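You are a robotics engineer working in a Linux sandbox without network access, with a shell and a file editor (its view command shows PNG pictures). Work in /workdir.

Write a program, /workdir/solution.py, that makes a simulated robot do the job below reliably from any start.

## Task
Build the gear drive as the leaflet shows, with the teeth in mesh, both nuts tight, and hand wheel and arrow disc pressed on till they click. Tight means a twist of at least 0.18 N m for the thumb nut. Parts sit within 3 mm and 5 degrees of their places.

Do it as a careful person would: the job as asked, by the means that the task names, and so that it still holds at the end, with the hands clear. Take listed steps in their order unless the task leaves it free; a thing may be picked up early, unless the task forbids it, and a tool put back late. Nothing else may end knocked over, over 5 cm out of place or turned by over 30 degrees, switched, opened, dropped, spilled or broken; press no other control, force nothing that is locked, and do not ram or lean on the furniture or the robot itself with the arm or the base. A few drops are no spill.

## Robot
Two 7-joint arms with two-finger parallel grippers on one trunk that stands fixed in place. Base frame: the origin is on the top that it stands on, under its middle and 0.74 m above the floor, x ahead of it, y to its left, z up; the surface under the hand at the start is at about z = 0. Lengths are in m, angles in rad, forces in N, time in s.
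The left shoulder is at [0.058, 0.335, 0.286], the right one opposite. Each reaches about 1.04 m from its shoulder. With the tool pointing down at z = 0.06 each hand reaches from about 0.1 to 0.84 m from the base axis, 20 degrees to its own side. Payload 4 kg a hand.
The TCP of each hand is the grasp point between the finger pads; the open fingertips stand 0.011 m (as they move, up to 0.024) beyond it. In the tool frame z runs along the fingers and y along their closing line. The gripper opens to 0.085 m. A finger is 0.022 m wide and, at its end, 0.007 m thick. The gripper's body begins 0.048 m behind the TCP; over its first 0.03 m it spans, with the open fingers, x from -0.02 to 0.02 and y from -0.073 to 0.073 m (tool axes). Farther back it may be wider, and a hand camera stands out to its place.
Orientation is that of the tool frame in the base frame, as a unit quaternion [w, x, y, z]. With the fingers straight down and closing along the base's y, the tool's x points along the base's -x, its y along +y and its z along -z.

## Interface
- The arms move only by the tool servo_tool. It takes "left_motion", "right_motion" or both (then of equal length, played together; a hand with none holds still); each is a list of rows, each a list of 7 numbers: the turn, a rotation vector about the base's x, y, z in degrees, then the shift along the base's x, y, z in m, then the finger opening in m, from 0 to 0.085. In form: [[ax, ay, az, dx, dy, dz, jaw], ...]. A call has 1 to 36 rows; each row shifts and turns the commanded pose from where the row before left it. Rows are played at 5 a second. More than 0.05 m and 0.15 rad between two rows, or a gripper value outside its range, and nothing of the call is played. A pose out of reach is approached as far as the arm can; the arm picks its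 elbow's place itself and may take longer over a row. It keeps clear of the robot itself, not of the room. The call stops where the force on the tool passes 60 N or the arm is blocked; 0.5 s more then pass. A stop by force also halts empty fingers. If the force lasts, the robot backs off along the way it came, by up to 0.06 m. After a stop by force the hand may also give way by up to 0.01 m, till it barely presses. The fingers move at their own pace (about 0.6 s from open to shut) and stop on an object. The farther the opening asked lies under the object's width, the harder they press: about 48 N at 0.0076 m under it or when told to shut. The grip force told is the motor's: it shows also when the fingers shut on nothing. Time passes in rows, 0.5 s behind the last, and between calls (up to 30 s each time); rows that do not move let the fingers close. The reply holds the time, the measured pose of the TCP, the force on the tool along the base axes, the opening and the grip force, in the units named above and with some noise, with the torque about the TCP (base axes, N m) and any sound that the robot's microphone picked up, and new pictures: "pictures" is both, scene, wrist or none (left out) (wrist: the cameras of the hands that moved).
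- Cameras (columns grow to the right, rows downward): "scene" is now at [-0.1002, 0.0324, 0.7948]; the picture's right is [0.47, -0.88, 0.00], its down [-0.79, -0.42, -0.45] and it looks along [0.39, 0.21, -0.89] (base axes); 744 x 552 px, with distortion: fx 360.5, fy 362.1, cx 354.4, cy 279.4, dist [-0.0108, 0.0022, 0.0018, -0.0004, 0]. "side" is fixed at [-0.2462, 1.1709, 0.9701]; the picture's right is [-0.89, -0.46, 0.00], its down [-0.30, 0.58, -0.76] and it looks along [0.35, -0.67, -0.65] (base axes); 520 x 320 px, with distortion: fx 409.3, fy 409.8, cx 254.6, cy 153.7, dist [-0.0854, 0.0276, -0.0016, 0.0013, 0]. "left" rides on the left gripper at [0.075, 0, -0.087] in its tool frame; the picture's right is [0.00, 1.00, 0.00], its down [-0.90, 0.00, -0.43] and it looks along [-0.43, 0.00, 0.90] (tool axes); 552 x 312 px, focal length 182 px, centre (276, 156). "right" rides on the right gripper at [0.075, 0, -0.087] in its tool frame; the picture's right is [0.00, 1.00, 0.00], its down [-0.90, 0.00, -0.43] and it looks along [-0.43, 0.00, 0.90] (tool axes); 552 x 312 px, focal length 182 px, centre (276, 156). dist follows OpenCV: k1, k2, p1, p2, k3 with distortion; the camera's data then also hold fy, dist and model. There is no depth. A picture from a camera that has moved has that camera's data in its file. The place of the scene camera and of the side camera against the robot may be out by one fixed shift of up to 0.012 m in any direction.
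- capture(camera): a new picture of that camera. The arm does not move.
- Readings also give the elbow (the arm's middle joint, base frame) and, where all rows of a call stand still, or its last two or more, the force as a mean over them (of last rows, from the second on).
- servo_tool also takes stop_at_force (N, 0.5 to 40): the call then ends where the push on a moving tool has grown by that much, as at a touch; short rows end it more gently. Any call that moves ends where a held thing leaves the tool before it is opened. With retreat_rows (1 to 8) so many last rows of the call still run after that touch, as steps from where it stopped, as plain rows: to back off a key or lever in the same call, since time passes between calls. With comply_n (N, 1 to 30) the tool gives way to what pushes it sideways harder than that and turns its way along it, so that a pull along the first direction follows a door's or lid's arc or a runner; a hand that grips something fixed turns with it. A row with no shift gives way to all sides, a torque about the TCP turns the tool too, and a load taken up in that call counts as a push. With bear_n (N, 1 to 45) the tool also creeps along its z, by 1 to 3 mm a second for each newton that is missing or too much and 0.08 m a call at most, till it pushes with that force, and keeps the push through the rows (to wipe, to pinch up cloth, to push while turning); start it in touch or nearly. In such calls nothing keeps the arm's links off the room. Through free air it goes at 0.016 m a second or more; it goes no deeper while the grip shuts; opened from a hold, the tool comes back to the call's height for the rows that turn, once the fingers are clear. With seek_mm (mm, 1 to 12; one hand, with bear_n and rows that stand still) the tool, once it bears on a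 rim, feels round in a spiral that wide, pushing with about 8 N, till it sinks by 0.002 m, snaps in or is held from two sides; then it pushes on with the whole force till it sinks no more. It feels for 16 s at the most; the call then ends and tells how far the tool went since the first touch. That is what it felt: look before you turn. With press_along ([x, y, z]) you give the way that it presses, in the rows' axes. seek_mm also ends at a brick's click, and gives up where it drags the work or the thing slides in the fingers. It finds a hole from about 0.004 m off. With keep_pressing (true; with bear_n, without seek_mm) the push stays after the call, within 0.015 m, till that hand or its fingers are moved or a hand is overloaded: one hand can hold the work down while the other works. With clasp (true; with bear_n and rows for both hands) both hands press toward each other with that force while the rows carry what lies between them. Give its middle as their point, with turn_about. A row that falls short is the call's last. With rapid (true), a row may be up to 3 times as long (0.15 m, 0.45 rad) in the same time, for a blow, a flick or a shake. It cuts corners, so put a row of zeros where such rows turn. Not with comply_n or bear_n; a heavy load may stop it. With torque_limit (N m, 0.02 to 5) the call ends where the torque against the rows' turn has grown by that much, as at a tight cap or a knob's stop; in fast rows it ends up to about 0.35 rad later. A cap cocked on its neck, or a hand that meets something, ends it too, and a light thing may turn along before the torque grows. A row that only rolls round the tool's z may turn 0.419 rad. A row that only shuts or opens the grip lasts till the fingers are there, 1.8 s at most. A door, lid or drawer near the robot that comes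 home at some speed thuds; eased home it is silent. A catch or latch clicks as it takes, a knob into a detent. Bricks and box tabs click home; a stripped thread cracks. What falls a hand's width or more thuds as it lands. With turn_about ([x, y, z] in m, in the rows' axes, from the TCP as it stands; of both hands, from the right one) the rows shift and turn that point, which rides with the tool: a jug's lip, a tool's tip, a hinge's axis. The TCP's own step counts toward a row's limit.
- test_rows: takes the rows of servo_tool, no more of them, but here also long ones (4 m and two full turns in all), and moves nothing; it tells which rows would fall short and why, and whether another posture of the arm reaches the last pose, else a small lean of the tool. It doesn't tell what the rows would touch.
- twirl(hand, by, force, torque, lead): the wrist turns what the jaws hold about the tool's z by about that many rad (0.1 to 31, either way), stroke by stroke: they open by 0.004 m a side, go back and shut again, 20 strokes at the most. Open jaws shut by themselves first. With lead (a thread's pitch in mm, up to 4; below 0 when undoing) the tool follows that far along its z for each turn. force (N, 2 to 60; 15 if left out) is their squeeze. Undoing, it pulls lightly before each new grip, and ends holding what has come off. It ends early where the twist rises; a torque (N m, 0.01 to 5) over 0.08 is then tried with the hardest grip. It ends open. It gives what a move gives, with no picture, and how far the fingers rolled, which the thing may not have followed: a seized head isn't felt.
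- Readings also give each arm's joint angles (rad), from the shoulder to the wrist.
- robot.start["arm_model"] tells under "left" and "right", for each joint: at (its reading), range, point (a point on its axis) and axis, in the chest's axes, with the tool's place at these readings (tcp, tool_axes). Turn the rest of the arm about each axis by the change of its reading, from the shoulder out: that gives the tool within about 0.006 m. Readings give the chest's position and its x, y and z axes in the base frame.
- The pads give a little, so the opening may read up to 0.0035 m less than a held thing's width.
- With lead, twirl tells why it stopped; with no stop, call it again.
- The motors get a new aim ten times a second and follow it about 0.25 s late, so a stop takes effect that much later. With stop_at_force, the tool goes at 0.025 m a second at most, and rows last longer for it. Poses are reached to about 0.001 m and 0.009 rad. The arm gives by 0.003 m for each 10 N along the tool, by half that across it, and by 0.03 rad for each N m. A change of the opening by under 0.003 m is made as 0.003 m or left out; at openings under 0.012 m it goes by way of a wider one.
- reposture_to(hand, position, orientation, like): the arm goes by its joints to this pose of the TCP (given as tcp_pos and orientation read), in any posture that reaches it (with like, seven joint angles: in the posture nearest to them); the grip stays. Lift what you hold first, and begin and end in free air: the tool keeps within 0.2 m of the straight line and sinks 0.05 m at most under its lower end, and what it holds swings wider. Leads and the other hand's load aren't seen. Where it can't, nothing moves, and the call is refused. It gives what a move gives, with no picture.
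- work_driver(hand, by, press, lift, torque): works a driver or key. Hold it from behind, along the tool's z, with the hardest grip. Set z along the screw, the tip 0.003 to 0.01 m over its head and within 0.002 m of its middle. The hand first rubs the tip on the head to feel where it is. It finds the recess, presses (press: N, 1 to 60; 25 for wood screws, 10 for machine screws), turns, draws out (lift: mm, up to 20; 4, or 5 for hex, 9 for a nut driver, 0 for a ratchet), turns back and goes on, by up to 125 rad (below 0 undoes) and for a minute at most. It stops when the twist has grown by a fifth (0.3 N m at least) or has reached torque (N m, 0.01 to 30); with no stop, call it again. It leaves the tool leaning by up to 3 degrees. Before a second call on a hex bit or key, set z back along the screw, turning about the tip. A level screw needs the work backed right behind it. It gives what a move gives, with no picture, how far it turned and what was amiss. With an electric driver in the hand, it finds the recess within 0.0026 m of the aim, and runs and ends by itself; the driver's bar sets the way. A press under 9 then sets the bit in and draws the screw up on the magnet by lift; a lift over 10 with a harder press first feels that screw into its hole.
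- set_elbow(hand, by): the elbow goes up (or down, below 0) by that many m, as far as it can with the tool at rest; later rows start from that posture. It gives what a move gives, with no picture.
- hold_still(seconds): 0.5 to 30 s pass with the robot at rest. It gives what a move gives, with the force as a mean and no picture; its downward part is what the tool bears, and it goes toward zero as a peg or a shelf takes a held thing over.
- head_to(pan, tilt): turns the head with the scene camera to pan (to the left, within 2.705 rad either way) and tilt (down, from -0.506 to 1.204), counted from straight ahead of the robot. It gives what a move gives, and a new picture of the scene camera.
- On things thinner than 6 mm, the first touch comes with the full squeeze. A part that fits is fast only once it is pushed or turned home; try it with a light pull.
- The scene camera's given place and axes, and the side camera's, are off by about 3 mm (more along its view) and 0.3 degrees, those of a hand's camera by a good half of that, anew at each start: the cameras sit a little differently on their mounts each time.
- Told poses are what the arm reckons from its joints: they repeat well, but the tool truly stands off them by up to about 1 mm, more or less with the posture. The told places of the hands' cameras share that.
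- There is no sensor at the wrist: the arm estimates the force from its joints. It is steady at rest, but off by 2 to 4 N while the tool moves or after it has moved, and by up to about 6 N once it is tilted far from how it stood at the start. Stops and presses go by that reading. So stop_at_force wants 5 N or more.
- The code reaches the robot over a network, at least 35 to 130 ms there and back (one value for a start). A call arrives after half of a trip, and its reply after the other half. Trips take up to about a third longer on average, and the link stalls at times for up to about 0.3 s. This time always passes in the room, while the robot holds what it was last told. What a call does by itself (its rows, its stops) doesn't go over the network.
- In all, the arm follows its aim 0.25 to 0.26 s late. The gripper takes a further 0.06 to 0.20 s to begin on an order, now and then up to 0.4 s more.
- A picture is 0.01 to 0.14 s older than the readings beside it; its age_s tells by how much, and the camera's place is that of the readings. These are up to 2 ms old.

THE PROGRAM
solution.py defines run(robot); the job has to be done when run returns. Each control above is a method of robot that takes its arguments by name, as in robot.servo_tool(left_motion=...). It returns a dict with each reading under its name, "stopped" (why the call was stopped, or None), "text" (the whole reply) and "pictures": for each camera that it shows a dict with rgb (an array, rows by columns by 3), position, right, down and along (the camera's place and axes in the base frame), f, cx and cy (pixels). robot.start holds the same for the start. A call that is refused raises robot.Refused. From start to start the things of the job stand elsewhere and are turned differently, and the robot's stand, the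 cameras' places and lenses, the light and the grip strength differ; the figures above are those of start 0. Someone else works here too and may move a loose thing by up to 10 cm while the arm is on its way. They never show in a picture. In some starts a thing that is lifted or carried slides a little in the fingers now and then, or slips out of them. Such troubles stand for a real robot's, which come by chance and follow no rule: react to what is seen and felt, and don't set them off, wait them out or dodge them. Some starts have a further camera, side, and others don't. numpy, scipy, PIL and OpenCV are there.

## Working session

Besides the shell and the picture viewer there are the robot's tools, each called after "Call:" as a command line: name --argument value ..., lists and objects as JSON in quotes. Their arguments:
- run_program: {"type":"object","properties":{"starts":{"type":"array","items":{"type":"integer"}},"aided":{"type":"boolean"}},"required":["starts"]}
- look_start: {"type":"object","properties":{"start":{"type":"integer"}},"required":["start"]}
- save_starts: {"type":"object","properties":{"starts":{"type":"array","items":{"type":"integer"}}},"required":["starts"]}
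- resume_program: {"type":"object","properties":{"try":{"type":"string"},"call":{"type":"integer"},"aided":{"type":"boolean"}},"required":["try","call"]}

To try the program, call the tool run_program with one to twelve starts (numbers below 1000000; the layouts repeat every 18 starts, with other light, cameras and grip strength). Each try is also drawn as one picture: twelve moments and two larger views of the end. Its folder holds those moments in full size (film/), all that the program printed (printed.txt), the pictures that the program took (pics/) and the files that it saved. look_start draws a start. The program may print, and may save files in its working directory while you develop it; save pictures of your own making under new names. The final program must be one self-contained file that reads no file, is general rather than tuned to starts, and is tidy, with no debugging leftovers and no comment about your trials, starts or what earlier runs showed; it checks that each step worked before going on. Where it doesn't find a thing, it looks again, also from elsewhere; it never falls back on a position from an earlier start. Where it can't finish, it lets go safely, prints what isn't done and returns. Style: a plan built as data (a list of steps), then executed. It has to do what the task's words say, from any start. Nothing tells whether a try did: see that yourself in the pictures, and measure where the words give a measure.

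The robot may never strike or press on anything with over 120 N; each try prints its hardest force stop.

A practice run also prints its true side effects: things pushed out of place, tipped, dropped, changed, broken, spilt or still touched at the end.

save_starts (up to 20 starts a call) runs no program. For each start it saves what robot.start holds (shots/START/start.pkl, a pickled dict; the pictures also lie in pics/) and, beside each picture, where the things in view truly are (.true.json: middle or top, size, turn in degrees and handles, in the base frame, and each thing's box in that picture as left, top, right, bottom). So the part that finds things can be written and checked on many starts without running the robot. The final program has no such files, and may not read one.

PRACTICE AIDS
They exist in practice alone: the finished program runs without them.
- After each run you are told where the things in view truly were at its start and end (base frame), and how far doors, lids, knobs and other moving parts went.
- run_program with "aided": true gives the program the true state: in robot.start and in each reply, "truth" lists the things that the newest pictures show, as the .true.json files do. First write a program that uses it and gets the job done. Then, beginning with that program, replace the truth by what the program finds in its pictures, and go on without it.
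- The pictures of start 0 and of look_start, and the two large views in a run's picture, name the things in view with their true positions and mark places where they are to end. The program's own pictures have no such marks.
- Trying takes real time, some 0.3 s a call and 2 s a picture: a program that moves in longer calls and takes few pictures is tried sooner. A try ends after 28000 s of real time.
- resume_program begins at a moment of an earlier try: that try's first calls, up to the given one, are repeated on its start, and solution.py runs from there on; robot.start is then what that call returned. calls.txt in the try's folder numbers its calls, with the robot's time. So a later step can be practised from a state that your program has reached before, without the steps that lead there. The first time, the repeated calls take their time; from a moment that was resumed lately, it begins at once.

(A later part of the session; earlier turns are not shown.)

```bash
cd /workdir && cat dev/src/30_vision.py; cat dev/instr.py; cat dev/sm.sh; cat dev/rv.py; cat dev/tr.py; cat dev/build.py
```

```text
# ---------------------------------------------------------------- seeing

# Hues as log(red / green) and log(blue / green), both counted from those of the wooden top.
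# Some colours have a second, paler hue that they take on in bright light.
HUES = {"wood": [(0.03, -0.04)], "grey": [(-0.2, 0.27)], "tray": [(-0.49, 0.29)], "cloth": [(-0.95, 0.32)],
        "blue": [(-0.71, 0.84)], "green": [(-0.95, -0.3), (-0.6, -0.05)], "red": [(0.85, 0.16), (0.5, 0.15)],
        "yellow": [(0, -1.1), (-0.15, -0.35)], "orange": [(0.45, -0.6), (0.17, -0.3)]}


def wood_tone(tones):
    """The tone of the wooden top: the warmest one that fills a good part of the picture."""
    warmth = np.where((tones[:, 0] > 0.05) & (tones[:, 2] > 4), tones[:, 0] - tones[:, 1], 0)
    levels = np.arange(1.2, 0.2, -0.02)
    shares = np.array([np.mean(np.abs(warmth - level) < 0.04) for level in levels])
    level = levels[np.argmax(shares >= min(0.07, shares.max()))]
    return np.median(tones[np.abs(warmth - level) <= max(0.1, np.abs(warmth - level).min())], 0)


def classify(rgb):
    """The log brightness of each pixel, and for each colour the pixels that show it."""
    light = np.log(rgb + 10)
    tone = np.dstack([light[..., 0] - light[..., 1], light[..., 2] - light[..., 1], light.mean(2)])
    tone -= wood_tone(tone[::3, ::3].reshape(-1, 3))
    nearest = np.argmin([np.min([length(tone[..., :2] - hue) for hue in hues], 0) for hues in HUES.values()], 0)
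    colours = {name: nearest == index for index, name in enumerate(HUES)}
    ground = np.float32(colours["wood"] | colours["tray"])
    lit = cv2.blur(ground * (tone[..., 2] + 0.3 * colours["tray"]), (41, 41))
    shade = tone[..., 2] - lit / (cv2.blur(ground, (41, 41)) + 0.02)
    neutral = cv2.dilate(cv2.erode(np.uint8(colours["grey"]), np.ones((3, 3))), np.ones((7, 7))) > 0
    colours.update(white=(neutral & (shade > 0.15)) | (colours["grey"] & (shade > 0.05)),
                   black=neutral & (shade < -0.35 - 0.25 * colours["tray"]),
                   grey=colours["grey"] & (shade < 0.3))
    return tone[..., 2], colours


class Patch:
    """A square grid of cells, level, round a point."""

    def __init__(self, centre, reach, cell):
        self.centre, self.cell, self.half = np.array(centre[:2], float), cell, int(round(reach / cell))
        steps = np.arange(-self.half, self.half + 1) * cell
        self.xy = np.stack(np.meshgrid(steps, steps), -1) + self.centre

    def cells(self, points):
        return (points[..., :2] - self.centre) / self.cell + self.half

    def read(self, layer, points):
        cells = np.round(self.cells(points)).astype(int).clip(0, 2 * self.half)
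        return layer[cells[..., 1], cells[..., 0]]

    def grow(self, mask, by):
        """The mask widened by a length, or narrowed if that is below 0."""
        if by < 0:
            return ~self.grow(~mask, -by)
        return self.distance(mask) <= by + 1e-6

    def distance(self, mask):
        return cv2.distanceTransform(np.uint8(~mask), cv2.DIST_L2, 5) * self.cell


def paint(size, shape, place, project):
    """The mask that a part covers under a projection."""
    fine = np.zeros((5 * size[0], 5 * size[1]), np.uint8)
    for faces in shape.faces(place):
        for face in np.int32(np.round(5 * project(faces).clip(-2000, 4000))):
            cv2.fillPoly(fine, [face], 1)
    return fine[::5, ::5] > 0


def camera_frame(picture):
    camera = np.eye(4)
    camera[:3] = np.transpose([picture[key] for key in ("right", "down", "along", "position")])
    return camera


class View:
    """A picture with its camera, and the colour that each pixel shows."""

    def __init__(self, picture, correction=np.eye(4)):
        self.camera = camera_frame(picture) @ correction
        self.eye = self.camera[:3, 3]
        self.focal = np.array([picture["f"], picture.get("fy", picture["f"])])
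        self.centre = np.array([picture["cx"], picture["cy"]]) - 0.5
        self.dist = picture.get("dist", np.zeros(5))
        self.rgb = cv2.GaussianBlur(np.float32(picture["rgb"]), (0, 0), 0.6)
        self.hidden = np.zeros(self.rgb.shape[:2], bool)
        self.light, self.colours = classify(self.rgb)

    def shows(self, *names):
        return np.any([self.colours[name] for name in names], 0) & ~self.hidden

    def field(self):
        """The middle of what the picture shows of the table, and how far round it to search."""
        return ((0.3, 0.0), 0.7) if self.eye[2] > 0.6 else (self.eye[:2], self.eye[2])

    def project(self, points):
        local = (points - self.eye) @ self.camera[:3, :3]
        x, y = np.moveaxis(local[..., :2] / np.maximum(local[..., 2:], 0.01), -1, 0).clip(-4, 4)
        k1, k2, p1, p2, k3 = self.dist
        r2 = x * x + y * y
        radial = 1 + r2 * (k1 + r2 * (k2 + r2 * k3))
        bent = [x * radial + 2 * p1 * x * y + p2 * (r2 + 2 * x * x),
                y * radial + 2 * p2 * x * y + p1 * (r2 + 2 * y * y)]
        return np.stack(bent, -1) * self.focal + self.centre

    def read(self, layer, points):
        """A layer of the picture at a table of points; 0 outside the picture."""
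        return cv2.remap(np.float32(layer), np.float32(self.project(points)), None, cv2.INTER_LINEAR)

    def flatten(self, layer, patch, z):
        """A layer of the picture laid on the level plane at height z."""
        return self.read(layer, np.dstack([patch.xy, np.full(patch.xy.shape[:2], z)]))

    def shadow(self, shape, place, patch, z):
        """What a part covers of the level plane at height z."""
        def onto_plane(points):
            rays = points - self.eye
            return patch.cells(self.eye + rays * (z - self.eye[2]) / rays[..., 2:])
        return paint(patch.xy.shape, shape, place, onto_plane)

    def covered(self, things):
        """The pixels that the gripper or any of the (shape, place) pairs hide, with a margin."""
        mask = self.hidden.copy()
        mask[[0, -1]] = mask[:, [0, -1]] = True
        for shape, place in things:
            mask |= paint(mask.shape, shape, place, self.project)
        return cv2.dilate(np.uint8(mask), np.ones((5, 5), np.uint8)) > 0

    def nearest_edges(self, pixels, normals, reach):
        """How far along each normal the picture has an edge, in pixels, and how plain it is (0 to 1)."""
        steps = np.arange(-reach - 0.75, reach + 0.8, 0.25)
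        lines = np.float32(pixels[:, None] + steps[:, None] * normals[:, None])
        profile = cv2.remap(self.rgb, lines, None, cv2.INTER_CUBIC, borderMode=cv2.BORDER_REPLICATE)
        slope = length(profile[:, 4:] - profile[:, :-4])
        before, here, after, steps = slope[:, :-2], slope[:, 1:-1], slope[:, 2:], steps[3:-3]
        peaks = np.where((here >= before) & (here > after), here, 0)
        best = np.arange(len(pixels)), np.argmax(peaks * np.exp(-(steps / reach) ** 2), 1)
        bend = np.maximum(2 * here[best] - before[best] - after[best], 1e-6)
        offsets = steps[best[1]] + 0.125 * np.clip((after[best] - before[best]) / bend, -1, 1)
        return offsets, np.clip((peaks[best] - 3) / 20, 0, 1)


def align(shape, views, places, freedom, others=(), reaches=(4, 3, 2, 1.5)):
    """Finds the values at which the shape's edges lie on those of the pictures.

    `places(values)` gives its frame in each view, `freedom` the likely size of each value and
    `others` the things that may hide it. Returns the values and the share of the edges seen.
    """
    freedom = np.array(freedom, float)
    values, each = 0 * freedom, np.eye(len(freedom))
    open_pixels = [np.float32(~view.covered(others)) for view in views]
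    for reach in reaches:
        found = []
        tried = zip(*(places((values + change) * freedom) for change in [0, *(0.001 * each)]))
        for view, is_open, (place, *nudged) in zip(views, open_pixels, tried):
            points, ways = shape.edges(carry(np.linalg.inv(place), view.eye), view.focal[0])
            seen = view.read(is_open, carry(place, points)[None])[0] > 0.9
            if seen.sum() < 6:
                continue
            pixels = view.project(carry(place, points[seen]))
            along = view.project(carry(place, points[seen] + 1e-4 * ways[seen])) - pixels
            normals = unit(along)[:, ::-1] * [1, -1]
            rates = ((view.project(carry(np.array(nudged), points[seen])) - pixels) * normals).sum(2)
            found.append(np.column_stack([*(rates / 0.001), *view.nearest_edges(pixels, normals, reach)]))
        if not found:
            return 0 * freedom, 0.0
        found = np.vstack(found)
        rates, offsets, plain, step = found[:, :-2], found[:, -2], found[:, -1], 0 * values
        for tolerance in np.geomspace(reach / 2, 0.4, 5):
            weighted = rates.T * plain / (1 + ((offsets - rates @ step) / tolerance) ** 2)
            step = np.linalg.solve(weighted @ rates + each, weighted @ offsets - values)
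        values += step
    return values * freedom, float(np.mean(plain * np.exp(-((offsets - rates @ step) / 0.7) ** 2)))


def fit(shape, views, start, freedom, others=(), reaches=(4, 3, 2, 1.5)):
    """The shape's frame near `start`, and the share of its edges that the views show there."""
    values, share = align(shape, views, lambda v: [start @ nudge(v)] * len(views), freedom, others, reaches)
    return start @ nudge(values), share


LEVEL = (5 * MM, 5 * MM, 0, 0, 0, 0.2)
UPRIGHT = (5 * MM, 5 * MM, 5 * MM, 0, 0, 0.2)
ANYHOW = (5 * MM, 5 * MM, 5 * MM, 0.2, 0.2, 0.2)
IN_HAND = (2 * MM, MM, 0, 0, 0, 0.1)
ON_AXIS = (0.4 * MM, 0.4 * MM, 2 * MM, 0, 0, 0.07)


def fit_any_spin(shape, views, start, freedom, others=()):
    """The best fit of a part whose turn about its own axis is not known."""
    step = 20 * DEG if shape.symmetry > np.pi else 4.5 * DEG
    spins = [0] if shape in (BAR, BED) else np.arange(0, max(shape.symmetry, step), step)
    return max((fit(shape, views, start @ frame(yaw=spin), freedom, others) for spin in spins),
               key=lambda result: result[1])


def resting_place(shape, views, start, level):
    """A loose part's frame: flat on the surface at `level`, unless the views show otherwise."""
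    middle = frame(z=shape.prisms[0].high / 2)
    centre, eye = (start @ middle)[:3, 3], views[0].eye
    centre = eye + (centre - eye) * (level + middle[2, 3] - eye[2]) / (centre[2] - eye[2])
    flat, flat_share = fit(shape, views, frame(*centre[:2], level, yaw_of(start)), LEVEL)
    tipped = [flat @ middle @ frame(yaw=yaw, pitch=20 * DEG) @ frame(yaw=-yaw) @ np.linalg.inv(middle)
              for yaw in YAWS[::4]]
    place, share = max((fit(shape, views, each, ANYHOW) for each in [start, flat, *tipped]), key=lambda r: r[1])
    log("   resting", f"level {level} flat {flat_share:.2f} free {share:.2f} lean {lean_of(place) / DEG:.1f}", (place - flat)[:3, 3] / MM)  #DEV
    differs = lean_of(place) > 6 * DEG or abs(place[2, 3] - level) > 3 * MM
    return place if len(views) > 1 and differs and share > flat_share + 0.08 else flat


def label_contrast(view, bed):
    """How much redder the line by the word TURN shows than that by SLOW."""
    lines = [[(side * x, -27.2, 10) for x in range(40, 81, 2)] for side in (-1, 1)]
    colours = np.log(view.read(view.rgb, carry(bed, np.array(lines) * MM)) + 10)
    turn, slow = (colours[..., 0] - colours[..., 2]).mean(1)
    return turn - slow


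def spot(view, shape, centre, reach, z=TRAY / 2):
    """Where a part seems to stand, within reach of a point: a list of (likeness, frame).

    The likeness is how much more the part's colour shows inside its outline than round it.
    """
    long = shape in (BAR, BED)
    plane, cell = z + shape.prisms[0].high, (3 if long else 1 + view.eye[2]) * MM
    near = Patch(centre, shape.radius + shape.height + 0.01, cell)
    patch = Patch(centre, reach + near.half * cell, cell)
    own, seen, ground, grey = (view.flatten(view.shows(*colours), patch, plane)
                               for colours in ([shape.colour], view.colours, ["wood", "tray"], ["grey"]))

    def share(layer, mask):
        return cv2.filter2D(layer, -1, np.float32(mask) / mask.sum(), borderType=cv2.BORDER_CONSTANT)

    def likeness(yaw):
        body = view.shadow(shape, frame(*centre[:2], z, yaw), near, plane)
        edge, ring = near.grow(body, 5 * MM) & ~body, near.grow(body, 11 * MM) & ~near.grow(body, 5 * MM)
        inside = share(own, body) / np.maximum(share(seen, body), 0.7)
        contrast = inside - share(own, ring) - 0.6 * np.maximum(share(own, edge) - 0.2, 0)
        return contrast * np.minimum(1, share(1.3 * ground + 0.6 * grey, ring))

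    yaws = np.arange(0, np.pi, 2 * DEG) if long else [0.0]
    scores = np.array([likeness(yaw) for yaw in yaws])
    best, found = scores.max(0), []
    while best.max() > 0.3:
        peak = np.unravel_index(best.argmax(), best.shape)
        if np.abs(patch.xy[peak] - patch.centre).max() <= reach + 3 * MM:
            found.append((float(best[peak]), frame(*patch.xy[peak], z, yaws[scores[:, peak[0], peak[1]].argmax()])))
        best[length(patch.xy - patch.xy[peak]) < 1.5 * shape.radius] = 0
    return found


def scan(view, shape, centre, reach):
    """Like spot, best first, but tile by tile, since a tall part's outline changes across a picture."""
    count = 1 if shape in (BAR, BED) else int(np.ceil(reach / (0.15 * view.eye[2])))
    steps = (2 * np.arange(count) + 1 - count) * reach / count
    levels = {BED: [0], BAR: [0, RIM]}.get(shape, [TRAY / 2])
    found = [hit for *shift, z in itertools.product(steps, steps, levels)
             for hit in spot(view, shape, np.add(centre[:2], shift), reach / count, z)]
    return sorted(found, key=lambda hit: -hit[0])


def surroundings(view, shape, place):
    """What the fingers could meet round a part, as points: plain things, and specks that may be pegs.

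    Also tells the height of the surface under it.
    """
    patch = Patch(place[:2, 3], 0.085, MM)
    wood, tray, seen = (view.flatten(view.shows(*colours), patch, RIM) > 0.5
                        for colours in (["wood"], ["tray"], view.colours))
    seen = patch.grow(seen, -3 * MM)
    own = patch.grow(view.shadow(shape, place, patch, RIM), 2 * MM)
    things = patch.grow(patch.grow(seen & ~wood & ~tray & ~own, -1.5 * MM), 1.5 * MM)
    inside = np.zeros(tray.shape, np.uint8)
    core = cv2.findNonZero(np.uint8(patch.grow(tray, -3 * MM)))
    if core is not None:
        cv2.fillConvexPoly(inside, cv2.convexHull(core), 1)
    inside = patch.grow(inside > 0, 3 * MM)
    rim = inside & patch.grow(seen & ~inside, 5 * MM)
    light = view.flatten(view.light, patch, TRAY)
    specks = np.abs(light - cv2.medianBlur(cv2.medianBlur(light, 5), 5)) > 0.07
    specks &= patch.grow(tray, -8 * MM) & ~own
    points = np.dstack([patch.xy, np.where(things, 0.03, RIM)])
    sparse = np.indices(tray.shape).sum(0) % 4 == 0
    level = place[2, 3] if shape is BAR else TRAY * inside[patch.half, patch.half]
    return points[(things | rim) & sparse], points[specks], level




# ---- DEV instrumentation
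import pickle, traceback, time
np.set_printoptions(precision=1, suppress=True, linewidth=200)
_S = dict(t=0, truth=[], n=0, call=0, trace=[])
def log(*a): print(f"[{_S['t']:5.0f} c{_S['call']} p{_S['n']}]", *a, flush=True)
def trace(arm, chunk, options):
    d = within(chunk[-1], arm.tool)
    _S['trace'].append((_S['call'], _S['t'], arm.name, len(chunk), options, pose_of(chunk[-1]), pose_of(arm.tool), arm.reading[arm.name + '_joint angles'], arm.reading['stopped'], arm.reading[arm.name + '_force']))
    if arm.reading.get('heard'): log('   heard', arm.reading['heard'])
    if 'out of reach' in arm.reading['text']: log('   !!', arm.reading['text'][:200])
def keep(arm, picture, view):
    pickle.dump(dict(pic=picture, arm=arm.name, corr=arm.correction, tool=view.tool, width=arm.width, truth=_S['truth'], bed=arm.bed, load=arm.load and arm.load.name, grip=arm.grip,
                     who=[f.name for f in traceback.extract_stack()[-6:-2]]), open(f"v{_S['n']:03d}.pkl", 'wb'))
def compare(part, place):
    T = [t for t in _S['truth'] if part.name in t['name']]
    if T:
        c = carry(place, [0, 0, part.height / 2]); t = min(T, key=lambda t: length(c - t['centre']))
        log('   vs truth', (c - t['centre']) / MM, f"spin {wrap(yaw_of(place) - t['yaw'] * DEG, part.symmetry or (TURN if part is BED else 1e-9)) / DEG:.1f} lean {lean_of(place) / DEG:.0f}/{t['tilt']} foot {t['foot_top_z'][0]}")
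class _Robot:
    def __init__(s, r): s.r = r; s.start = r.start; s.Refused = r.Refused
    def __getattr__(s, k):
        def f(**kw):
            d = getattr(s.r, k)(**kw); _S['call'] += 1
            _S['t'] = d.get('time_s', _S['t'])
            if k == 'capture':
                _S['n'] += 1; _S['truth'] = d.get('truth', [])
                if kw['camera'] in ('scene', 'side'): pickle.dump(dict(pic=d['pictures'][kw['camera']], arm=None, truth=_S['truth'], who=['scene']), open(f"v{_S['n']:03d}.pkl", 'wb'))
            return d
        return f
_run = run
def run(robot):
    t0 = time.time(); c0 = time.process_time()
    try: _run(_Robot(robot))
    finally:
        pickle.dump(_S['trace'], open('trace.pkl', 'wb')); log(f'real {time.time() - t0:.0f} s, cpu {time.process_time() - c0:.0f} s')
#!/bin/bash
# brief log
grep -v -E "vs truth|resting|again|bed check|grip |test_rows|hits" runs/$1*/printed.txt | cut -c1-${2:-150} | awk '{k=$0; sub(/^\[[^]]*\] */,"",k); split(k,a," "); key=a[1] a[2]; if(a[1]=="stroke") key="stroke"; if(key==last && (a[1]=="no"||a[1]=="stroke")) {n++} else {if(n) print "      ... x" n; n=0; print}; last=key}'
import sys,glob,pickle
sys.path.insert(0,'/workdir/dev')
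from u import tile
exec(''.join(open(f).read() for f in sorted(glob.glob('/workdir/dev/src/*.py'))))
np.set_printoptions(precision=2, suppress=True, linewidth=200)
VERB=False
def log(*a):
    if VERB: print(*a)
def compare(*a): pass
PARTS={s.name:s for s in (BED,SHORT,TALL,RED,YELLOW,GREEN,BLUE,BAR,NUT,WHEEL,DISC)}
def rundir(run): return glob.glob(f'/workdir/runs/{run}*')[0]
def rv(run,n):
    d=pickle.load(open(f'{rundir(run)}/v{n:03d}.pkl','rb'))
    v=View(d['pic'],d.get('corr',np.eye(4))); v.d=d; v.raw=d['pic']['rgb']
    if d['arm']:
        v.tool=d['tool']; m=np.zeros(v.hidden.shape,np.uint8)
        for b in gripper_blocks(d['width']): cv2.fillConvexPoly(m,cv2.convexHull(np.int32(v.project(carry(v.tool,b)).round())),1)
        v.hidden=m>0
    return v
def truth(v,part): return [frame(*t['centre'][:2],t['foot_top_z'][0],t['yaw']*DEG) for t in v.d['truth'] if part.name in t['name']]
def overlay(v,shape,place,size=300,others=(),pad=10):
    P,W=shape.edges(carry(np.linalg.inv(place),v.eye),v.focal[0]); P=carry(place,P); q=v.project(P)
    ok=v.read(~v.covered(others),P[None])[0]>0.9
    qq=q[ok] if ok.sum()>3 else q
    c=(qq.min(0)+qq.max(0))/2; r=(qq.max(0)-qq.min(0)).max()/2+pad; s=size/2/r
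    im=cv2.warpAffine(np.uint8(255*(v.raw[...,::-1]/255)**0.7),np.array([[s,0,size/2-s*c[0]],[0,s,size/2-s*c[1]]]),(size,size),flags=cv2.INTER_CUBIC)
    for a in q[ok]: cv2.circle(im,tuple(np.int32(((a-c)*s+size/2)*16)),14,(255,0,255),-1,cv2.LINE_AA,4)
    return im
import re
def step_parts(run):
    """picture number -> part of the current step"""
    out={}; cur=None
    for l in open(rundir(run)+'/printed.txt'):
        m=re.match(r'\[ *\d+ c\d+ p(\d+)\] == \w+ the (.*) at',l)
        if m: out[int(m[1])+1]=PARTS[m[2]]
    res={}
    for n in range(1,len(glob.glob(rundir(run)+'/v*.pkl'))+1):
        cur=out.get(n,cur); res[n]=cur
    return res
def tagged(run,tag):
    return [int(re.match(r'\[ *\d+ c\d+ p(\d+)\]',l)[1]) for l in open(rundir(run)+'/printed.txt') if re.match(r'\[[^]]*\] +'+tag,l)]
def truth_t(v,part): 
    T=[t for t in v.d['truth'] if part.name in t['name']]
    return min(T,key=lambda t:length(t['centre'][:2]-carry(v.tool,[0,0,0.04])[:2])) if T else None
def tframe(t): return frame(*t['centre'][:2],t['foot_top_z'][0],t['yaw']*DEG)
import sys,pickle,glob,numpy as np
np.set_printoptions(precision=2, suppress=True, linewidth=200)
T=pickle.load(open(glob.glob(f'/workdir/runs/{sys.argv[1]}*/trace.pkl')[0],'rb'))
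a,b=int(sys.argv[2]),int(sys.argv[3]); m=int(sys.argv[4]) if len(sys.argv)>4 else 0
for c,t,arm,n,opt,aim,tool,q,st,F in T:
    if a<=c<=b and n>=m: print(c,int(t),arm[0],n,np.int32(tool[:3]*1000),np.int32(np.degrees(tool[3:])),'q',np.array(q),(st or '')[:40])
import sys,glob
src=''.join(open(f).read() for f in sorted(glob.glob('/workdir/dev/src/*.py')))
if 'final' in sys.argv: src=''.join(l for l in src.splitlines(True) if not l.rstrip().endswith('#DEV'))
else: src+=open('/workdir/dev/instr.py').read()+''.join(open(a).read() for a in sys.argv[1:])
open('/workdir/solution.py','w').write(src); compile(src,'solution.py','exec'); print(len(src.splitlines()),'lines')
```

```bash
cd /workdir && sed -i 's#runs/$1\*/printed.txt#runs/$1/${LOG:-printed.txt}#' dev/sm.sh && sed -i "s#glob.glob(f'/workdir/runs/{run}\*')\[0\]#f'/workdir/runs/{run}'#" dev/rv.py && sed -i "s#{sys.argv\[1\]}\*/trace#{sys.argv[1]}/trace#" dev/tr.py && for s in 0 1 2 4 5 6 7 8 9 10 12 13; do echo "--- $s"; grep -v '^\[' runs/012_start$s/printed.txt | cut -c1-140 | uniq -c; tail -1 runs/012_start$s/printed.txt; done; ls runs/012_start2 | grep -v pkl
```

```text
--- 0
      1 mount the short spacer at +20 mm: the short spacer is not where it was
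      1 left_tcp_pos: [0.193, 0.6958, 0.2957]
      1 left_orientation: [0.003, 0.818, 0.575, 0.001]
      1 left_force: [-1.0, 0.9, -0.9]
      1 left_wrist_torque: [0.2, -0.09, 0.07]
      1 left_width: 0.0853
      1 left_finger_fo
      1 left_tcp_pos: [0.1934, 0.6961, 0.2953]
      1 left_orientation: [-0.003, 0.82, 0.572, -0.001]
      1 left_force: [0.1, -1.7, -1.4]
      1 left_wrist_torque: [0.53, 0.21, 0.13]
      1 left_width: 0.0853
      1 left_finger_
      1 The gear drive is built.
[  768 c430 p82] real 1273 s, cpu 95 s
--- 1
      1 tighten the thumb nut at -110 mm: the thumb nut does not sit right
      1 The gear drive is built.
[  848 c481 p82] real 1607 s, cpu 66 s
--- 2
      3 mount the short spacer at -20 mm: the fingers did not close on the short spacer
      1 mount the short spacer at -20 mm: the short spacer has slipped in the fingers
     10 tighten the thumb nut at -110 mm: the left arm cannot get there
      1 Not done: tighten the thumb nut at -110 mm; mount the thumb nut at +110 mm; tighten the thumb nut at +110 mm; mount the hand wheel at -60 mm
[  472 c304 p76] real 607 s, cpu 62 s
--- 4
      1 mount the short spacer at +20 mm: the fingers did not close on the short spacer
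      1 The gear drive is built.
[  764 c443 p82] real 1303 s, cpu 66 s
--- 5
      1 tighten the thumb nut at +110 mm: the thumb nut does not sit right
      1 tighten the thumb nut at +110 mm: the bed has moved
      1 tighten the thumb nut at +110 mm: the bed is nowhere to be seen
      1 tighten the thumb nut at +110 mm: the left arm cannot get there
      1 mount the arrow disc at +60 mm: the fingers did not close on the arrow disc
      9 mount the arrow disc at +60 mm: the bed is nowhere to be seen
      1 Not done: mount the arrow disc at +60 mm; press the arrow disc at +60 mm
[ 2520 c1263 p312] real 3315 s, cpu 646 s
--- 6
      1 The gear drive is built.
[  752 c432 p81] real 1403 s, cpu 79 s
--- 7
      1 The gear drive is built.
[  687 c409 p84] real 1229 s, cpu 67 s
--- 8
     10 tighten the thumb nut at -110 mm: the left arm cannot get there
      1 Not done: tighten the thumb nut at -110 mm; mount the thumb nut at +110 mm; tighten the thumb nut at +110 mm; mount the hand wheel at -60 mm
[  334 c216 p58] real 484 s, cpu 57 s
--- 9
      1 mount the short spacer at +20 mm: the short spacer is not where it was
      1 mount the short spacer at -20 mm: the short spacer has slipped in the fingers
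      1 The gear drive is built.
[  865 c467 p88] real 1436 s, cpu 67 s
--- 10
      1 tighten the thumb nut at -110 mm: the fingers did not close on the nut
      1 tighten the thumb nut at -110 mm: the bed has moved
      1 The gear drive is built.
[ 1199 c658 p141] real 1797 s, cpu 211 s
--- 12
      1 mount the tall spacer at +60 mm: the tall spacer is not where it was
      1 tighten the thumb nut at -110 mm: the fingers did not close on the nut
      1 tighten the thumb nut at -110 mm: the bed has moved
     10 mount the hand wheel at -60 mm: the hand wheel is nowhere to be seen
      1 Not done: mount the hand wheel at -60 mm; press the hand wheel at -60 mm; mount the arrow disc at +60 mm; press the arrow disc at +60 mm
[ 1265 c750 p200] real 1841 s, cpu 211 s
--- 13
      1 mount the yellow double gear at -20 mm: the yellow double gear does not go down
      1 tighten the thumb nut at -110 mm: the thumb nut does not sit right
      1 The gear drive is built.
[ 1098 c617 p91] real 1887 s, cpu 66 s
calls.txt
film
film.png
pics
printed.txt
solution.py
```

```bash
cd /workdir && for s in 10 12 5; do echo "--- $s"; awk '/== tighten/{f=1} /== mount the (thumb|hand)/{f=0} f' runs/012_start$s/printed.txt | grep -v -E "hits|   at |no route|test_rows" | cut -c1-130 | head -60; done
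```

```text
--- 10
[  384 c256 p60] == tighten the thumb nut at -110 mm
[  390 c259 p61]    bed check [0.3 0. ] -0.11 share 0.39
[  403 c266 p61]    stroke 304/304 twist -0.04
[  414 c270 p61]    stroke 304/304 twist -0.07
[  426 c274 p61]    stroke 304/304 twist 0.00
[  438 c278 p61]    stroke 304/304 twist 0.04
[  450 c282 p61]    stroke 304/304 twist 0.04
[  462 c286 p61]    stroke 304/304 twist 0.07
[  473 c290 p61]    stroke 304/304 twist 0.09
[  481 c294 p61]    stroke 6/6 twist -0.05
[  492 c298 p61]    stroke 304/304 twist 0.01
[  507 c302 p61]    stroke 304/304 twist 0.13
[  516 c306 p61]    stroke 6/6 twist 0.36
[  520 c310 p61]    stroke 5/6 twist -0.21
[  531 c314 p61]    stroke 304/304 twist 0.17
[  540 c318 p61]    stroke 5/6 twist -0.06
[  548 c322 p61]    stroke 303/304 twist -0.13
tighten the thumb nut at -110 mm: the fingers did not close on the nut
[  555 c325 p61] == tighten the thumb nut at -110 mm
[  563 c328 p61]    unwinding left [-0.321, 0.379, 1.267, 1.684, -0.374, 1.356, 0.428]
[  573 c332 p62]    bed check [-0.1 -0.2] 0.13 share 0.10
tighten the thumb nut at -110 mm: the bed has moved
[  573 c332 p62] == tighten the thumb nut at -110 mm
[  575 c336 p63]    bed [294.9  33.6  -0.9] -172.45953646090877 0.3362579873117586 [np.float32(-0.057017326), np.float32(1.2788113
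[  590 c348 p67]    calibrated right [-0.9  1.1 -0.2] [-0. -0.  0.] share 0.63
[  590 c348 p67]    vs truth [ 0.1  0.  -0.5] spin -0.3 lean 0/0 foot 0.0
[  595 c351 p68]    bed check [ 0.7 -0.2] 0.04 share 0.72
[  610 c358 p68]    stroke 304/304 twist 0.15
[  618 c362 p68]    stroke 6/6 twist 0.28
[  622 c366 p68]    stroke 6/6 twist 0.26
[  626 c370 p68]    stroke 6/6 twist 0.29
[  628 c372 p69]    inspect [-0.   0.5 -0.2] -0.0 share 0.77
[  628 c372 p69]    vs truth [-0.1 -0.7  0.3] spin 0.0 lean 0/0 foot 0.049
[  995 c546 p127] == tighten the thumb nut at +110 mm
[  998 c549 p128]    bed check [-0.   0.6] 0.05 share 0.61
[ 1009 c556 p128]    stroke 304/304 twist 0.05
[ 1021 c560 p128]    stroke 304/304 twist -0.04
[ 1032 c564 p128]    stroke 304/304 twist 0.06
[ 1044 c568 p128]    stroke 304/304 twist 0.08
[ 1052 c572 p128]    stroke 6/6 twist 0.05
[ 1060 c576 p128]    stroke 304/304 twist 0.10
[ 1068 c580 p128]    stroke 6/6 twist 0.02
[ 1076 c584 p128]    stroke 304/304 twist 0.02
[ 1088 c588 p128]    stroke 304/304 twist 0.06
[ 1101 c592 p128]    stroke 304/304 twist 0.22
[ 1109 c596 p128]    stroke 6/6 twist 0.31
[ 1114 c600 p128]    stroke 6/6 twist 0.23
[ 1118 c604 p128]    stroke 6/6 twist 0.28
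[ 1120 c606 p129]    inspect [ 0.1  0.6 -0.6] 0.0 share 0.69
[ 1120 c606 p129]    vs truth [-0.3  0.5 -0.1] spin 0.0 lean 0/0 foot 0.049
--- 12
[  356 c221 p62] == tighten the thumb nut at -110 mm
[  361 c224 p63]    bed check [0.3 0.5] 0.04 share 0.58
[  374 c231 p63]    stroke 304/304 twist 0.04
[  386 c235 p63]    stroke 304/304 twist -0.03
[  399 c239 p63]    stroke 304/304 twist 0.19
[  407 c243 p63]    stroke 6/6 twist -0.03
[  416 c247 p63]    stroke 304/304 twist 0.29
[  424 c251 p63]    stroke 6/6 twist 0.00
[  433 c255 p63]    stroke 304/304 twist 0.07
[  445 c259 p63]    stroke 304/304 twist -0.05
[  458 c263 p63]    stroke 304/304 twist 0.04
[  472 c267 p63]    stroke 304/304 twist 0.13
[  480 c271 p63]    stroke 4/6 twist -0.12
[  490 c275 p63]    stroke 304/304 twist 0.13
[  499 c279 p63]    stroke 6/6 twist 0.41
[  503 c283 p63]    stroke 4/6 twist -0.17
[  512 c287 p63]    stroke 263/304 twist 0.15
tighten the thumb nut at -110 mm: the fingers did not close on the nut
[  520 c290 p63] == tighten the thumb nut at -110 mm
[  526 c294 p64]    bed check [0.2 0.5] -0.09 share 0.17
tighten the thumb nut at -110 mm: the bed has moved
[  526 c294 p64] == tighten the thumb nut at -110 mm
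[  529 c298 p65]    bed [ 255.2 -134.6   -1.7] -3.3764403612120906 0.12663086775668694 [np.float32(-0.02999425), np.float32(0.0919
[  562 c300 p65]    unwinding left [-0.424, 0.305, 1.065, 1.677, -0.274, 1.323, 0.318]
[  632 c335 p77]    bed [ 320.4 -138.6   -0.9] -3.8951913100104374 0.3024709053200218 [np.float32(-0.027989432), np.float32(0.9335
[  646 c347 p81]    calibrated left [-2.1  0.5  0.5] [-0.  -0.1  0. ] share 0.58
[  646 c347 p81]    vs truth [ 0.9  0.6 -0.5] spin -0.1 lean 0/0 foot 0.0
[  649 c350 p82]    bed check [0.3 0.4] 0.02 share 0.58
[  662 c357 p82]    stroke 304/304 twist 0.14
[  670 c361 p82]    stroke 6/6 twist 0.42
[  674 c365 p82]    stroke 6/6 twist 0.46
[  676 c367 p83]    inspect [-0.6  0.3  1. ] 0.0 share 0.78
[  676 c367 p83]    vs truth [0.7 0.9 1.5] spin -0.0 lean 0/0 foot 0.049
[  704 c385 p88] == tighten the thumb nut at +110 mm
[  707 c388 p89]    bed check [0.1 0. ] -0.15 share 0.61
[  720 c395 p89]    stroke 304/304 twist 0.06
[  735 c399 p89]    stroke 304/304 twist -0.25
[  747 c403 p89]    stroke 304/304 twist -0.04
[  760 c407 p89]    stroke 304/304 twist 0.05
[  772 c411 p89]    stroke 304/304 twist -0.04
[  785 c415 p89]    stroke 304/304 twist -0.04
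[  797 c419 p89]    stroke 304/304 twist -0.03
[  813 c423 p89]    stroke 304/304 twist 0.09
[  821 c427 p89]    stroke 6/6 twist 0.26
[  825 c431 p89]    stroke 6/6 twist 0.34
[  829 c435 p89]    stroke 6/6 twist 0.31
[  830 c437 p90]    inspect [-0.4  0.  -0.7] -0.0 share 0.79
[  830 c437 p90]    vs truth [ 0.1  0.1 -0.2] spin 0.0 lean 0/0 foot 0.049
--- 5
[  368 c238 p63] == tighten the thumb nut at -110 mm
[  371 c241 p64]    bed check [-0.2  0.3] 0.16 share 0.73
[  382 c248 p64]    stroke 304/304 twist -0.01
[  394 c252 p64]    stroke 304/304 twist -0.04
[  406 c256 p64]    stroke 304/304 twist -0.03
[  419 c260 p64]    stroke 304/304 twist 0.01
[  431 c264 p64]    stroke 304/304 twist 0.05
[  442 c268 p64]    stroke 304/304 twist -0.04
[  454 c272 p64]    stroke 304/304 twist 0.00
[  468 c276 p64]    stroke 304/304 twist 0.16
[  476 c280 p64]    stroke 6/6 twist 0.26
[  480 c284 p64]    stroke 6/6 twist 0.40
[  484 c288 p64]    stroke 6/6 twist 0.06
[  494 c292 p64]    stroke 304/304 twist 0.22
[  502 c296 p64]    stroke 6/6 twist 0.41
[  506 c300 p64]    stroke 6/6 twist 0.38
[  508 c302 p65]    inspect [ 0.3 -0.2 -0.9] -0.0 share 0.77
[  508 c302 p65]    vs truth [ 0.8  0.1 -0.4] spin -0.0 lean 0/0 foot 0.049
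[  550 c332 p72] == tighten the thumb nut at +110 mm
[  552 c335 p73]    bed check [ 0.2 -0.3] -0.15 share 0.67
[  563 c342 p73]    stroke 304/304 twist -0.08
[  575 c346 p73]    stroke 304/304 twist 0.02
[  586 c350 p73]    stroke 304/304 twist 0.07
[  597 c354 p73]    stroke 304/304 twist 0.03
[  609 c358 p73]    stroke 304/304 twist -0.07
[  620 c362 p73]    stroke 304/304 twist -0.04
[  632 c366 p73]    stroke 304/304 twist -0.02
[  646 c370 p73]    stroke 304/304 twist 0.19
[  654 c374 p73]    stroke 6/6 twist 0.42
[  658 c378 p73]    stroke 6/6 twist 0.37
[  659 c380 p74]    inspect [-0.1 -0.  -0.9] -0.0 share 0.16
[  659 c380 p74]    vs truth [ 1.  -3.2 -0.4] spin -0.0 lean 0/0 foot 0.049
[  659 c380 p74]    elbow left [2.037, 0.431, 1.028, 2.201, -0.538, 0.782, -1.789]
[  662 c384 p75]    inspect [ 0.1 -0.   0.1] 0.0 share 0.20
[  662 c384 p75]    vs truth [ 0.9 -3.3  0.6] spin 0.0 lean 0/0 foot 0.049
tighten the thumb nut at +110 mm: the thumb nut does not sit right
[  662 c384 p75] == tighten the thumb nut at +110 mm
[  668 c386 p75]    unwinding left [-0.426, 0.3, 1.058, 1.684, -0.272, 1.312, 0.312]
[  678 c390 p76]    bed check [0.4 1. ] 0.30 share 0.17
tighten the thumb nut at +110 mm: the bed has moved
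[  678 c390 p76] == tighten the thumb nut at +110 mm
[  682 c394 p77]    bed [322.1  57.1   2.5] -171.05250340299727 0.12363402396387188 [np.float32(0.09607895), np.float32(0.12163805
[  771 c428 p89]    bed [309.   55.3   1.3] -171.51426817138585 0.1637412174810123 [np.float32(0.014728963), np.float32(0.03391581
[  812 c442 p93]    bed [-53.4 -34.4 -10. ] 3.7823526100860403 0.05317182290423839 [np.float32(0.14620188), np.float32(0.010576859
[  812 c442 p93]    elbow right [0.618, 1.412, -1.7, 1.656, 0.962, 1.662, 1.504]
[  817 c446 p94]    bed [-38.8 -67.3  -5.2] 66.87820290118758 0.06485275944993052 [np.float32(0.081034124), np.float32(-0.02258338
tighten the thumb nut at +110 mm: the bed is nowhere to be seen
[  817 c446 p94] == tighten the thumb nut at +110 mm
[  836 c453 p95]    bed [321.5  58.4  -1.6] -170.97972528669163 0.1314606524363443 [np.float32(0.11233021), np.float32(0.1193392)]
[  907 c489 p107]    bed [315.   54.    1.3] -170.8987193887715 0.21352008642591827 [np.float32(-0.049637225), np.float32(0.037732
tighten the thumb nut at +110 mm: the left arm cannot get there
[  907 c489 p107] == tighten the thumb nut at +110 mm
[  915 c492 p108]    bed [321.9  58.4  -1.1] -171.03786663080913 0.13051934789128788 [np.float32(0.10963777), np.float32(0.1221900
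[  986 c528 p120]    bed [263.4  46.5  -1.5] -170.8818869879344 0.3221572130223194 [np.float32(-0.02788319), np.float32(1.305306)]
[  999 c540 p124]    calibrated left [ 0.9  1.5 -1.4] [-0. -0. -0.] share 0.64
[  999 c540 p124]    vs truth [ 0.4  0.3 -0.5] spin 0.2 lean 0/0 foot 0.0
[ 1003 c543 p125]    bed check [ 0.1 -0.1] -0.09 share 0.67
[ 1014 c550 p125]    stroke 304/304 twist 0.15
[ 1022 c554 p125]    stroke 4/6 twist -0.23
[ 1031 c558 p125]    stroke 304/304 twist 0.14
```

```bash
cd /workdir && grep -l twirl runs/*/calls.txt; for f in $(grep -l twirl runs/*/calls.txt); do d=$(dirname $f); grep twirl $f | head -8 | cut -c1-200; grep -i -E "twirl|rolled" $d/printed.txt | head -8 | cut -c1-300; done; ls dev; python dev/tr.py 012_start10 300 325
```

```text
runs/007_start14/calls.txt
runs/008_start14/calls.txt
254 328.4 s twirl
256 387.6 s twirl
258 459.6 s twirl
260 487.5 s twirl
twirl      t=328.4 p=[434.5  29.9  81.7] yaw=-49.8 z=[-0.002  0.001] F=[1.4, -0.1, 2.0] T=[0.18, 0.15, -0.02] w=0.0382 g=0.1  {'fingers rolled': 6.283, 'strokes': 3}
twirl      t=387.6 p=[434.4  29.7  78.7] yaw=-69.8 z=[0.009 0.009] F=[1.4, 0.3, 1.8] T=[0.01, 0.2, -0.03] w=0.0382 g=0.0  {'fingers rolled': 12.915, 'strokes': 5}
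twirl      t=459.6 p=[434.7  29.6  75.8] yaw=-70.3 z=[ 0.007 -0.007] F=[0.2, 2.2, 2.2] T=[-0.23, 0.01, -0.07] w=0.0382 g=0.1  {'fingers rolled': 15.708, 'strokes': 6}
twirl      t=487.5 p=[434.5  29.6  75.3] yaw=-26.4 z=[ 0.011 -0.007] F=[1.7, -0.1, -0.4] T=[0.14, 0.29, 0.06] w=0.0382 g=0.0 the twist at the wrist rose to the torque asked for {'fingers rolled': 2.862, 'strokes': 3}
254 328.1 s twirl
256 387.3 s twirl
258 459.4 s twirl
260 487.5 s twirl
base.py
build.py
ed.py
fing.py
instr.py
mont.py
rv.py
show.py
sm.sh
src
tr.py
u.py
300 498 l 1 [385  11  73] [-78   0] q [ 1.46  0.94  1.18  1.82 -0.99  1.11 -1.68] 
301 506 l 15 [384  12  72] [-22   0] q [ 0.15  0.95 -1.06  1.77  0.96  1.04  1.93] 
302 507 l 1 [384  12  72] [-22   0] q [ 0.15  0.95 -1.06  1.78  0.96  1.04  1.93] 
303 512 l 15 [385  11  72] [-78   0] q [ 1.46  0.94  1.18  1.83 -1.    1.1  -1.67] 
304 513 l 1 [385  11  73] [-78   0] q [ 1.46  0.94  1.18  1.83 -0.99  1.1  -1.67] 
305 514 l 2 [385  11  73] [-83   0] q [ 1.45  0.93  1.16  1.83 -0.98  1.09 -1.6 ] 
306 515 l 1 [385  11  72] [-84   0] q [ 1.45  0.93  1.15  1.83 -0.98  1.09 -1.58] 
307 516 l 2 [385  12  72] [-78   0] q [ 1.46  0.94  1.17  1.83 -0.99  1.1  -1.68] 
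308 517 l 1 [385  11  73] [-78   0] q [ 1.46  0.94  1.17  1.82 -0.99  1.1  -1.68] 
309 518 l 2 [385  11  73] [-83   0] q [ 1.45  0.93  1.15  1.82 -0.97  1.09 -1.61] stopped in row 2 (left hand): the torque
310 519 l 1 [385  11  73] [-83   0] q [ 1.45  0.93  1.15  1.82 -0.97  1.09 -1.61] 
311 520 l 2 [386  11  75] [-77   0] q [ 1.46  0.93  1.17  1.82 -0.98  1.1  -1.7 ] 
312 522 l 1 [385  11  75] [-77   0] q [ 1.45  0.93  1.17  1.82 -0.98  1.11 -1.7 ] 
313 530 l 15 [385  11  74] [-21   0] q [ 0.16  0.93 -1.04  1.77  0.94  1.03  1.95] 
314 531 l 1 [386  11  75] [-21   0] q [ 0.16  0.93 -1.04  1.77  0.94  1.03  1.94] 
315 536 l 15 [386  11  75] [-78   0] q [ 1.48  0.97  1.23  1.82 -1.01  1.15 -1.67] 
316 537 l 1 [384  11  76] [-77   0] q [ 1.48  0.97  1.22  1.82 -1.01  1.15 -1.67] 
317 538 l 2 [384  10  76] [-83   0] q [ 1.47  0.95  1.2   1.82 -1.    1.14 -1.59] stopped in row 2 (left hand): the torque
318 539 l 1 [384  10  75] [-83   0] q [ 1.47  0.95  1.2   1.82 -1.    1.14 -1.59] 
319 540 l 2 [386  11  76] [-78   0] q [ 1.47  0.96  1.22  1.82 -1.01  1.14 -1.67] 
320 541 l 1 [384  11  76] [-78   0] q [ 1.47  0.96  1.22  1.82 -1.01  1.15 -1.67] 
321 547 l 15 [386  14  75] [-21   0] q [ 0.14  0.96 -1.1   1.77  0.98  1.07  1.91] stopped in row 15 (left hand): the held 
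322 548 l 1 [386  13  75] [-21   0] q [ 0.14  0.96 -1.09  1.77  0.98  1.07  1.91] 
323 553 l 15 [385  10  75] [-77   0] q [ 1.5   1.02  1.3   1.82 -1.07  1.21 -1.62] 
324 554 l 1 [385  10  75] [-78   0] q [ 1.5   1.02  1.3   1.82 -1.07  1.21 -1.62] 
325 555 l 1 [385  10  75] [-78   0] q [ 1.5   1.02  1.3   1.83 -1.07  1.21 -1.62] 
```

```bash
cd /workdir && grep -n -B3 -A12 "twirl(" runs/008_start14/solution.py | cut -c1-190 | tail -50; tail -32 runs/008_start14/printed.txt | cut -c1-220; tail -8 runs/007_start14/printed.txt | cut -c1-220
```

```text
lift       t=691.1 p=[217.1  -5.4  75.6] yaw=-160.0 z=[-0.004  0.001] F=[0.4, 0.7, -0.2] T=[0.17, 0.01, 0.11] w=0.0261 g=28.1  
turn       t=693.9 p=[217.2  -5.5  75.4] yaw=41.0 z=[0.004 0.001] F=[3.3, 2.2, -1.7] T=[0.02, 0.5, -0.15] w=0.0257 g=27.4 stopped in row 8 (left hand): the torque grew by the amount asked; the commanded pose is n 
{'centre': [0.217, -0.005, 0.056], 'yaw': -58.0, 'tilt': 0, 'foot_top_z': [0.049, 0.064]} [0.871, 0.546, -0.356, 2.072, 0.344, 0.579, 0.956]
dz         t=695.2 p=[217.2  -5.5  75.4] yaw=41.4 z=[0.004 0.001] F=[3.7, 1.5, -0.8] T=[0.22, 0.69, 0.0] w=0.0257 g=46.6  
tight      t=696.0 p=[217.2  -5.5  75.4] yaw=40.1 z=[0.004 0.001] F=[2.1, 0.9, -1.3] T=[-0.25, 0.18, 0.4] w=0.0257 g=46.4  
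{'centre': [0.217, -0.005, 0.056], 'yaw': -59.0, 'tilt': 0, 'foot_top_z': [0.049, 0.064]} [{'centre': [0.326, 0.012, 0.031], 'yaw': 9.0, 'tilt': 0, 'foot_top_z': [0.0, 0.061]}]
tight      t=696.8 p=[217.2  -5.4  75.4] yaw=38.1 z=[0.004 0.001] F=[1.7, 0.2, -0.7] T=[-0.13, 0.16, 0.35] w=0.0257 g=46.8  
{'centre': [0.217, -0.005, 0.056], 'yaw': -61.0, 'tilt': 0, 'foot_top_z': [0.049, 0.064]} [{'centre': [0.326, 0.012, 0.031], 'yaw': 9.0, 'tilt': 0, 'foot_top_z': [0.0, 0.061]}]
tight      t=697.6 p=[217.2  -5.4  75.4] yaw=36.0 z=[0.002 0.001] F=[1.5, 0.9, 0.5] T=[0.29, 0.32, 0.35] w=0.0257 g=46.7  
{'centre': [0.217, -0.005, 0.056], 'yaw': -63.0, 'tilt': 0, 'foot_top_z': [0.049, 0.064]} [{'centre': [0.326, 0.012, 0.031], 'yaw': 9.0, 'tilt': 0, 'foot_top_z': [0.0, 0.061]}]
tight      t=698.4 p=[217.2  -5.4  75.4] yaw=34.2 z=[ 0.002 -0.001] F=[1.0, 1.7, 1.9] T=[0.07, 0.21, 0.36] w=0.0257 g=46.6  
{'centre': [0.217, -0.005, 0.056], 'yaw': -64.0, 'tilt': 0, 'foot_top_z': [0.049, 0.064]} [{'centre': [0.326, 0.012, 0.031], 'yaw': 9.0, 'tilt': 0, 'foot_top_z': [0.0, 0.061]}]
tight      t=699.2 p=[217.2  -5.3  75.3] yaw=32.3 z=[ 0.003 -0.003] F=[1.5, -0.1, 0.0] T=[0.23, 0.19, 0.49] w=0.0257 g=47.0  
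{'centre': [0.217, -0.005, 0.056], 'yaw': -66.0, 'tilt': 0, 'foot_top_z': [0.049, 0.064]} [{'centre': [0.326, 0.012, 0.031], 'yaw': 9.0, 'tilt': 0, 'foot_top_z': [0.0, 0.061]}]
tight      t=700.0 p=[217.3  -5.3  75.3] yaw=30.3 z=[ 0.003 -0.003] F=[1.5, 0.9, -0.5] T=[-0.18, 0.19, 0.5] w=0.0257 g=46.1  
{'centre': [0.217, -0.005, 0.056], 'yaw': -67.0, 'tilt': 0, 'foot_top_z': [0.049, 0.064]} [{'centre': [0.326, 0.012, 0.031], 'yaw': 9.0, 'tilt': 0, 'foot_top_z': [0.0, 0.061]}]
tight      t=700.8 p=[217.3  -5.3  75.3] yaw=28.2 z=[ 0.003 -0.003] F=[1.8, -0.3, -0.5] T=[0.13, 0.22, 0.4] w=0.0257 g=46.8  
{'centre': [0.217, -0.005, 0.056], 'yaw': -68.0, 'tilt': 0, 'foot_top_z': [0.049, 0.064]} [{'centre': [0.326, 0.012, 0.031], 'yaw': 9.0, 'tilt': 0, 'foot_top_z': [0.0, 0.061]}]
tight      t=701.6 p=[217.4  -5.2  75.3] yaw=26.2 z=[ 0.001 -0.004] F=[2.8, 2.2, 1.5] T=[0.07, 0.54, 0.37] w=0.0261 g=47.3  
{'centre': [0.217, -0.005, 0.056], 'yaw': -69.0, 'tilt': 0, 'foot_top_z': [0.049, 0.064]} [{'centre': [0.326, 0.012, 0.031], 'yaw': 9.0, 'tilt': 0, 'foot_top_z': [0.0, 0.061]}]
tight      t=702.4 p=[217.6  -5.1  75.2] yaw=24.2 z=[ 0.001 -0.004] F=[1.1, 1.3, 0.4] T=[-0.15, -0.03, 0.34] w=0.0261 g=47.1  
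{'centre': [0.217, -0.005, 0.056], 'yaw': -69.0, 'tilt': 0, 'foot_top_z': [0.049, 0.064]} [{'centre': [0.326, 0.012, 0.031], 'yaw': 9.0, 'tilt': 0, 'foot_top_z': [0.0, 0.061]}]
tight      t=703.1 p=[217.2  -5.3  75.2] yaw=22.0 z=[ 0.002 -0.002] F=[2.1, 0.1, -0.4] T=[0.32, 0.2, 0.29] w=0.0261 g=47.8  
{'centre': [0.217, -0.005, 0.056], 'yaw': -69.0, 'tilt': 0, 'foot_top_z': [0.049, 0.064]} [{'centre': [0.326, 0.012, 0.031], 'yaw': 9.0, 'tilt': 0, 'foot_top_z': [0.0, 0.061]}]
tight      t=703.9 p=[216.9  -5.4  75.2] yaw=20.0 z=[ 0.002 -0.002] F=[0.4, 0.3, -0.2] T=[0.18, 0.12, 0.29] w=0.0261 g=47.3  
{'centre': [0.217, -0.005, 0.056], 'yaw': -70.0, 'tilt': 0, 'foot_top_z': [0.049, 0.064]} [{'centre': [0.326, 0.012, 0.031], 'yaw': 9.0, 'tilt': 0, 'foot_top_z': [0.0, 0.061]}]
tight      t=704.7 p=[217.2  -5.2  75.2] yaw=17.9 z=[ 0.002 -0.002] F=[1.8, 1.1, 0.0] T=[-0.07, 0.19, 0.17] w=0.0261 g=47.2  
{'centre': [0.217, -0.005, 0.056], 'yaw': -70.0, 'tilt': 0, 'foot_top_z': [0.049, 0.064]} [{'centre': [0.326, 0.012, 0.031], 'yaw': 9.0, 'tilt': 0, 'foot_top_z': [0.0, 0.061]}]
tight      t=705.5 p=[217.3  -5.2  75.2] yaw=16.0 z=[ 0.002 -0.002] F=[1.4, 1.6, 2.5] T=[0.08, 0.14, 0.13] w=0.0261 g=47.6  
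{'centre': [0.217, -0.005, 0.056], 'yaw': -70.0, 'tilt': 0, 'foot_top_z': [0.049, 0.064]} [{'centre': [0.326, 0.012, 0.031], 'yaw': 9.0, 'tilt': 0, 'foot_top_z': [0.0, 0.061]}]
tight      t=706.3 p=[217.2  -5.2  75.2] yaw=13.9 z=[ 0.002 -0.004] F=[0.7, 0.1, 1.8] T=[0.03, 0.07, 0.07] w=0.0257 g=46.5  
{'centre': [0.217, -0.005, 0.056], 'yaw': -70.0, 'tilt': 0, 'foot_top_z': [0.049, 0.064]} [{'centre': [0.326, 0.012, 0.031], 'yaw': 9.0, 'tilt': 0, 'foot_top_z': [0.0, 0.061]}]
[0.105, 0.949, -1.026, 1.681, 0.929, 1.075, 2.922]
[{'centre': [0.191, -0.214, 0.008], 'yaw': -147.0, 'tilt': 0, 'foot_top_z': [0.0, 0.015]}, {'centre': [0.435, 0.029, 0.059], 'yaw': 34.0, 'tilt': 0, 'foot_top_z': [0.052, 0.067]}] [{'centre': [0.326, 0.012, 0.031], 'yaw'
twirl      t=459.6 p=[434.7  29.6  75.8] yaw=-70.3 z=[ 0.007 -0.007] F=[0.2, 2.2, 2.2] T=[-0.23, 0.01, -0.07] w=0.0382 g=0.1  {'fingers rolled': 15.708, 'strokes': 6}
[0.093, 0.953, -1.028, 1.691, 0.932, 1.052, 2.932]
[{'centre': [0.191, -0.214, 0.008], 'yaw': -147.0, 'tilt': 0, 'foot_top_z': [0.0, 0.015]}, {'centre': [0.435, 0.029, 0.057], 'yaw': -146.0, 'tilt': 0, 'foot_top_z': [0.049, 0.064]}] [{'centre': [0.326, 0.012, 0.031], 'ya
twirl      t=487.5 p=[434.5  29.6  75.3] yaw=-26.4 z=[ 0.011 -0.007] F=[1.7, -0.1, -0.4] T=[0.14, 0.29, 0.06] w=0.0382 g=0.0 the twist at the wrist rose to the torque asked for {'fingers rolled': 2.862, 'strokes': 3}
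[0.166, 0.867, -0.86, 1.696, 0.794, 0.951, 2.265]
[{'centre': [0.191, -0.214, 0.008], 'yaw': -147.0, 'tilt': 0, 'foot_top_z': [0.0, 0.015]}, {'centre': [0.434, 0.029, 0.056], 'yaw': 33.0, 'tilt': 0, 'foot_top_z': [0.049, 0.064]}] [{'centre': [0.326, 0.012, 0.031], 'yaw'
```

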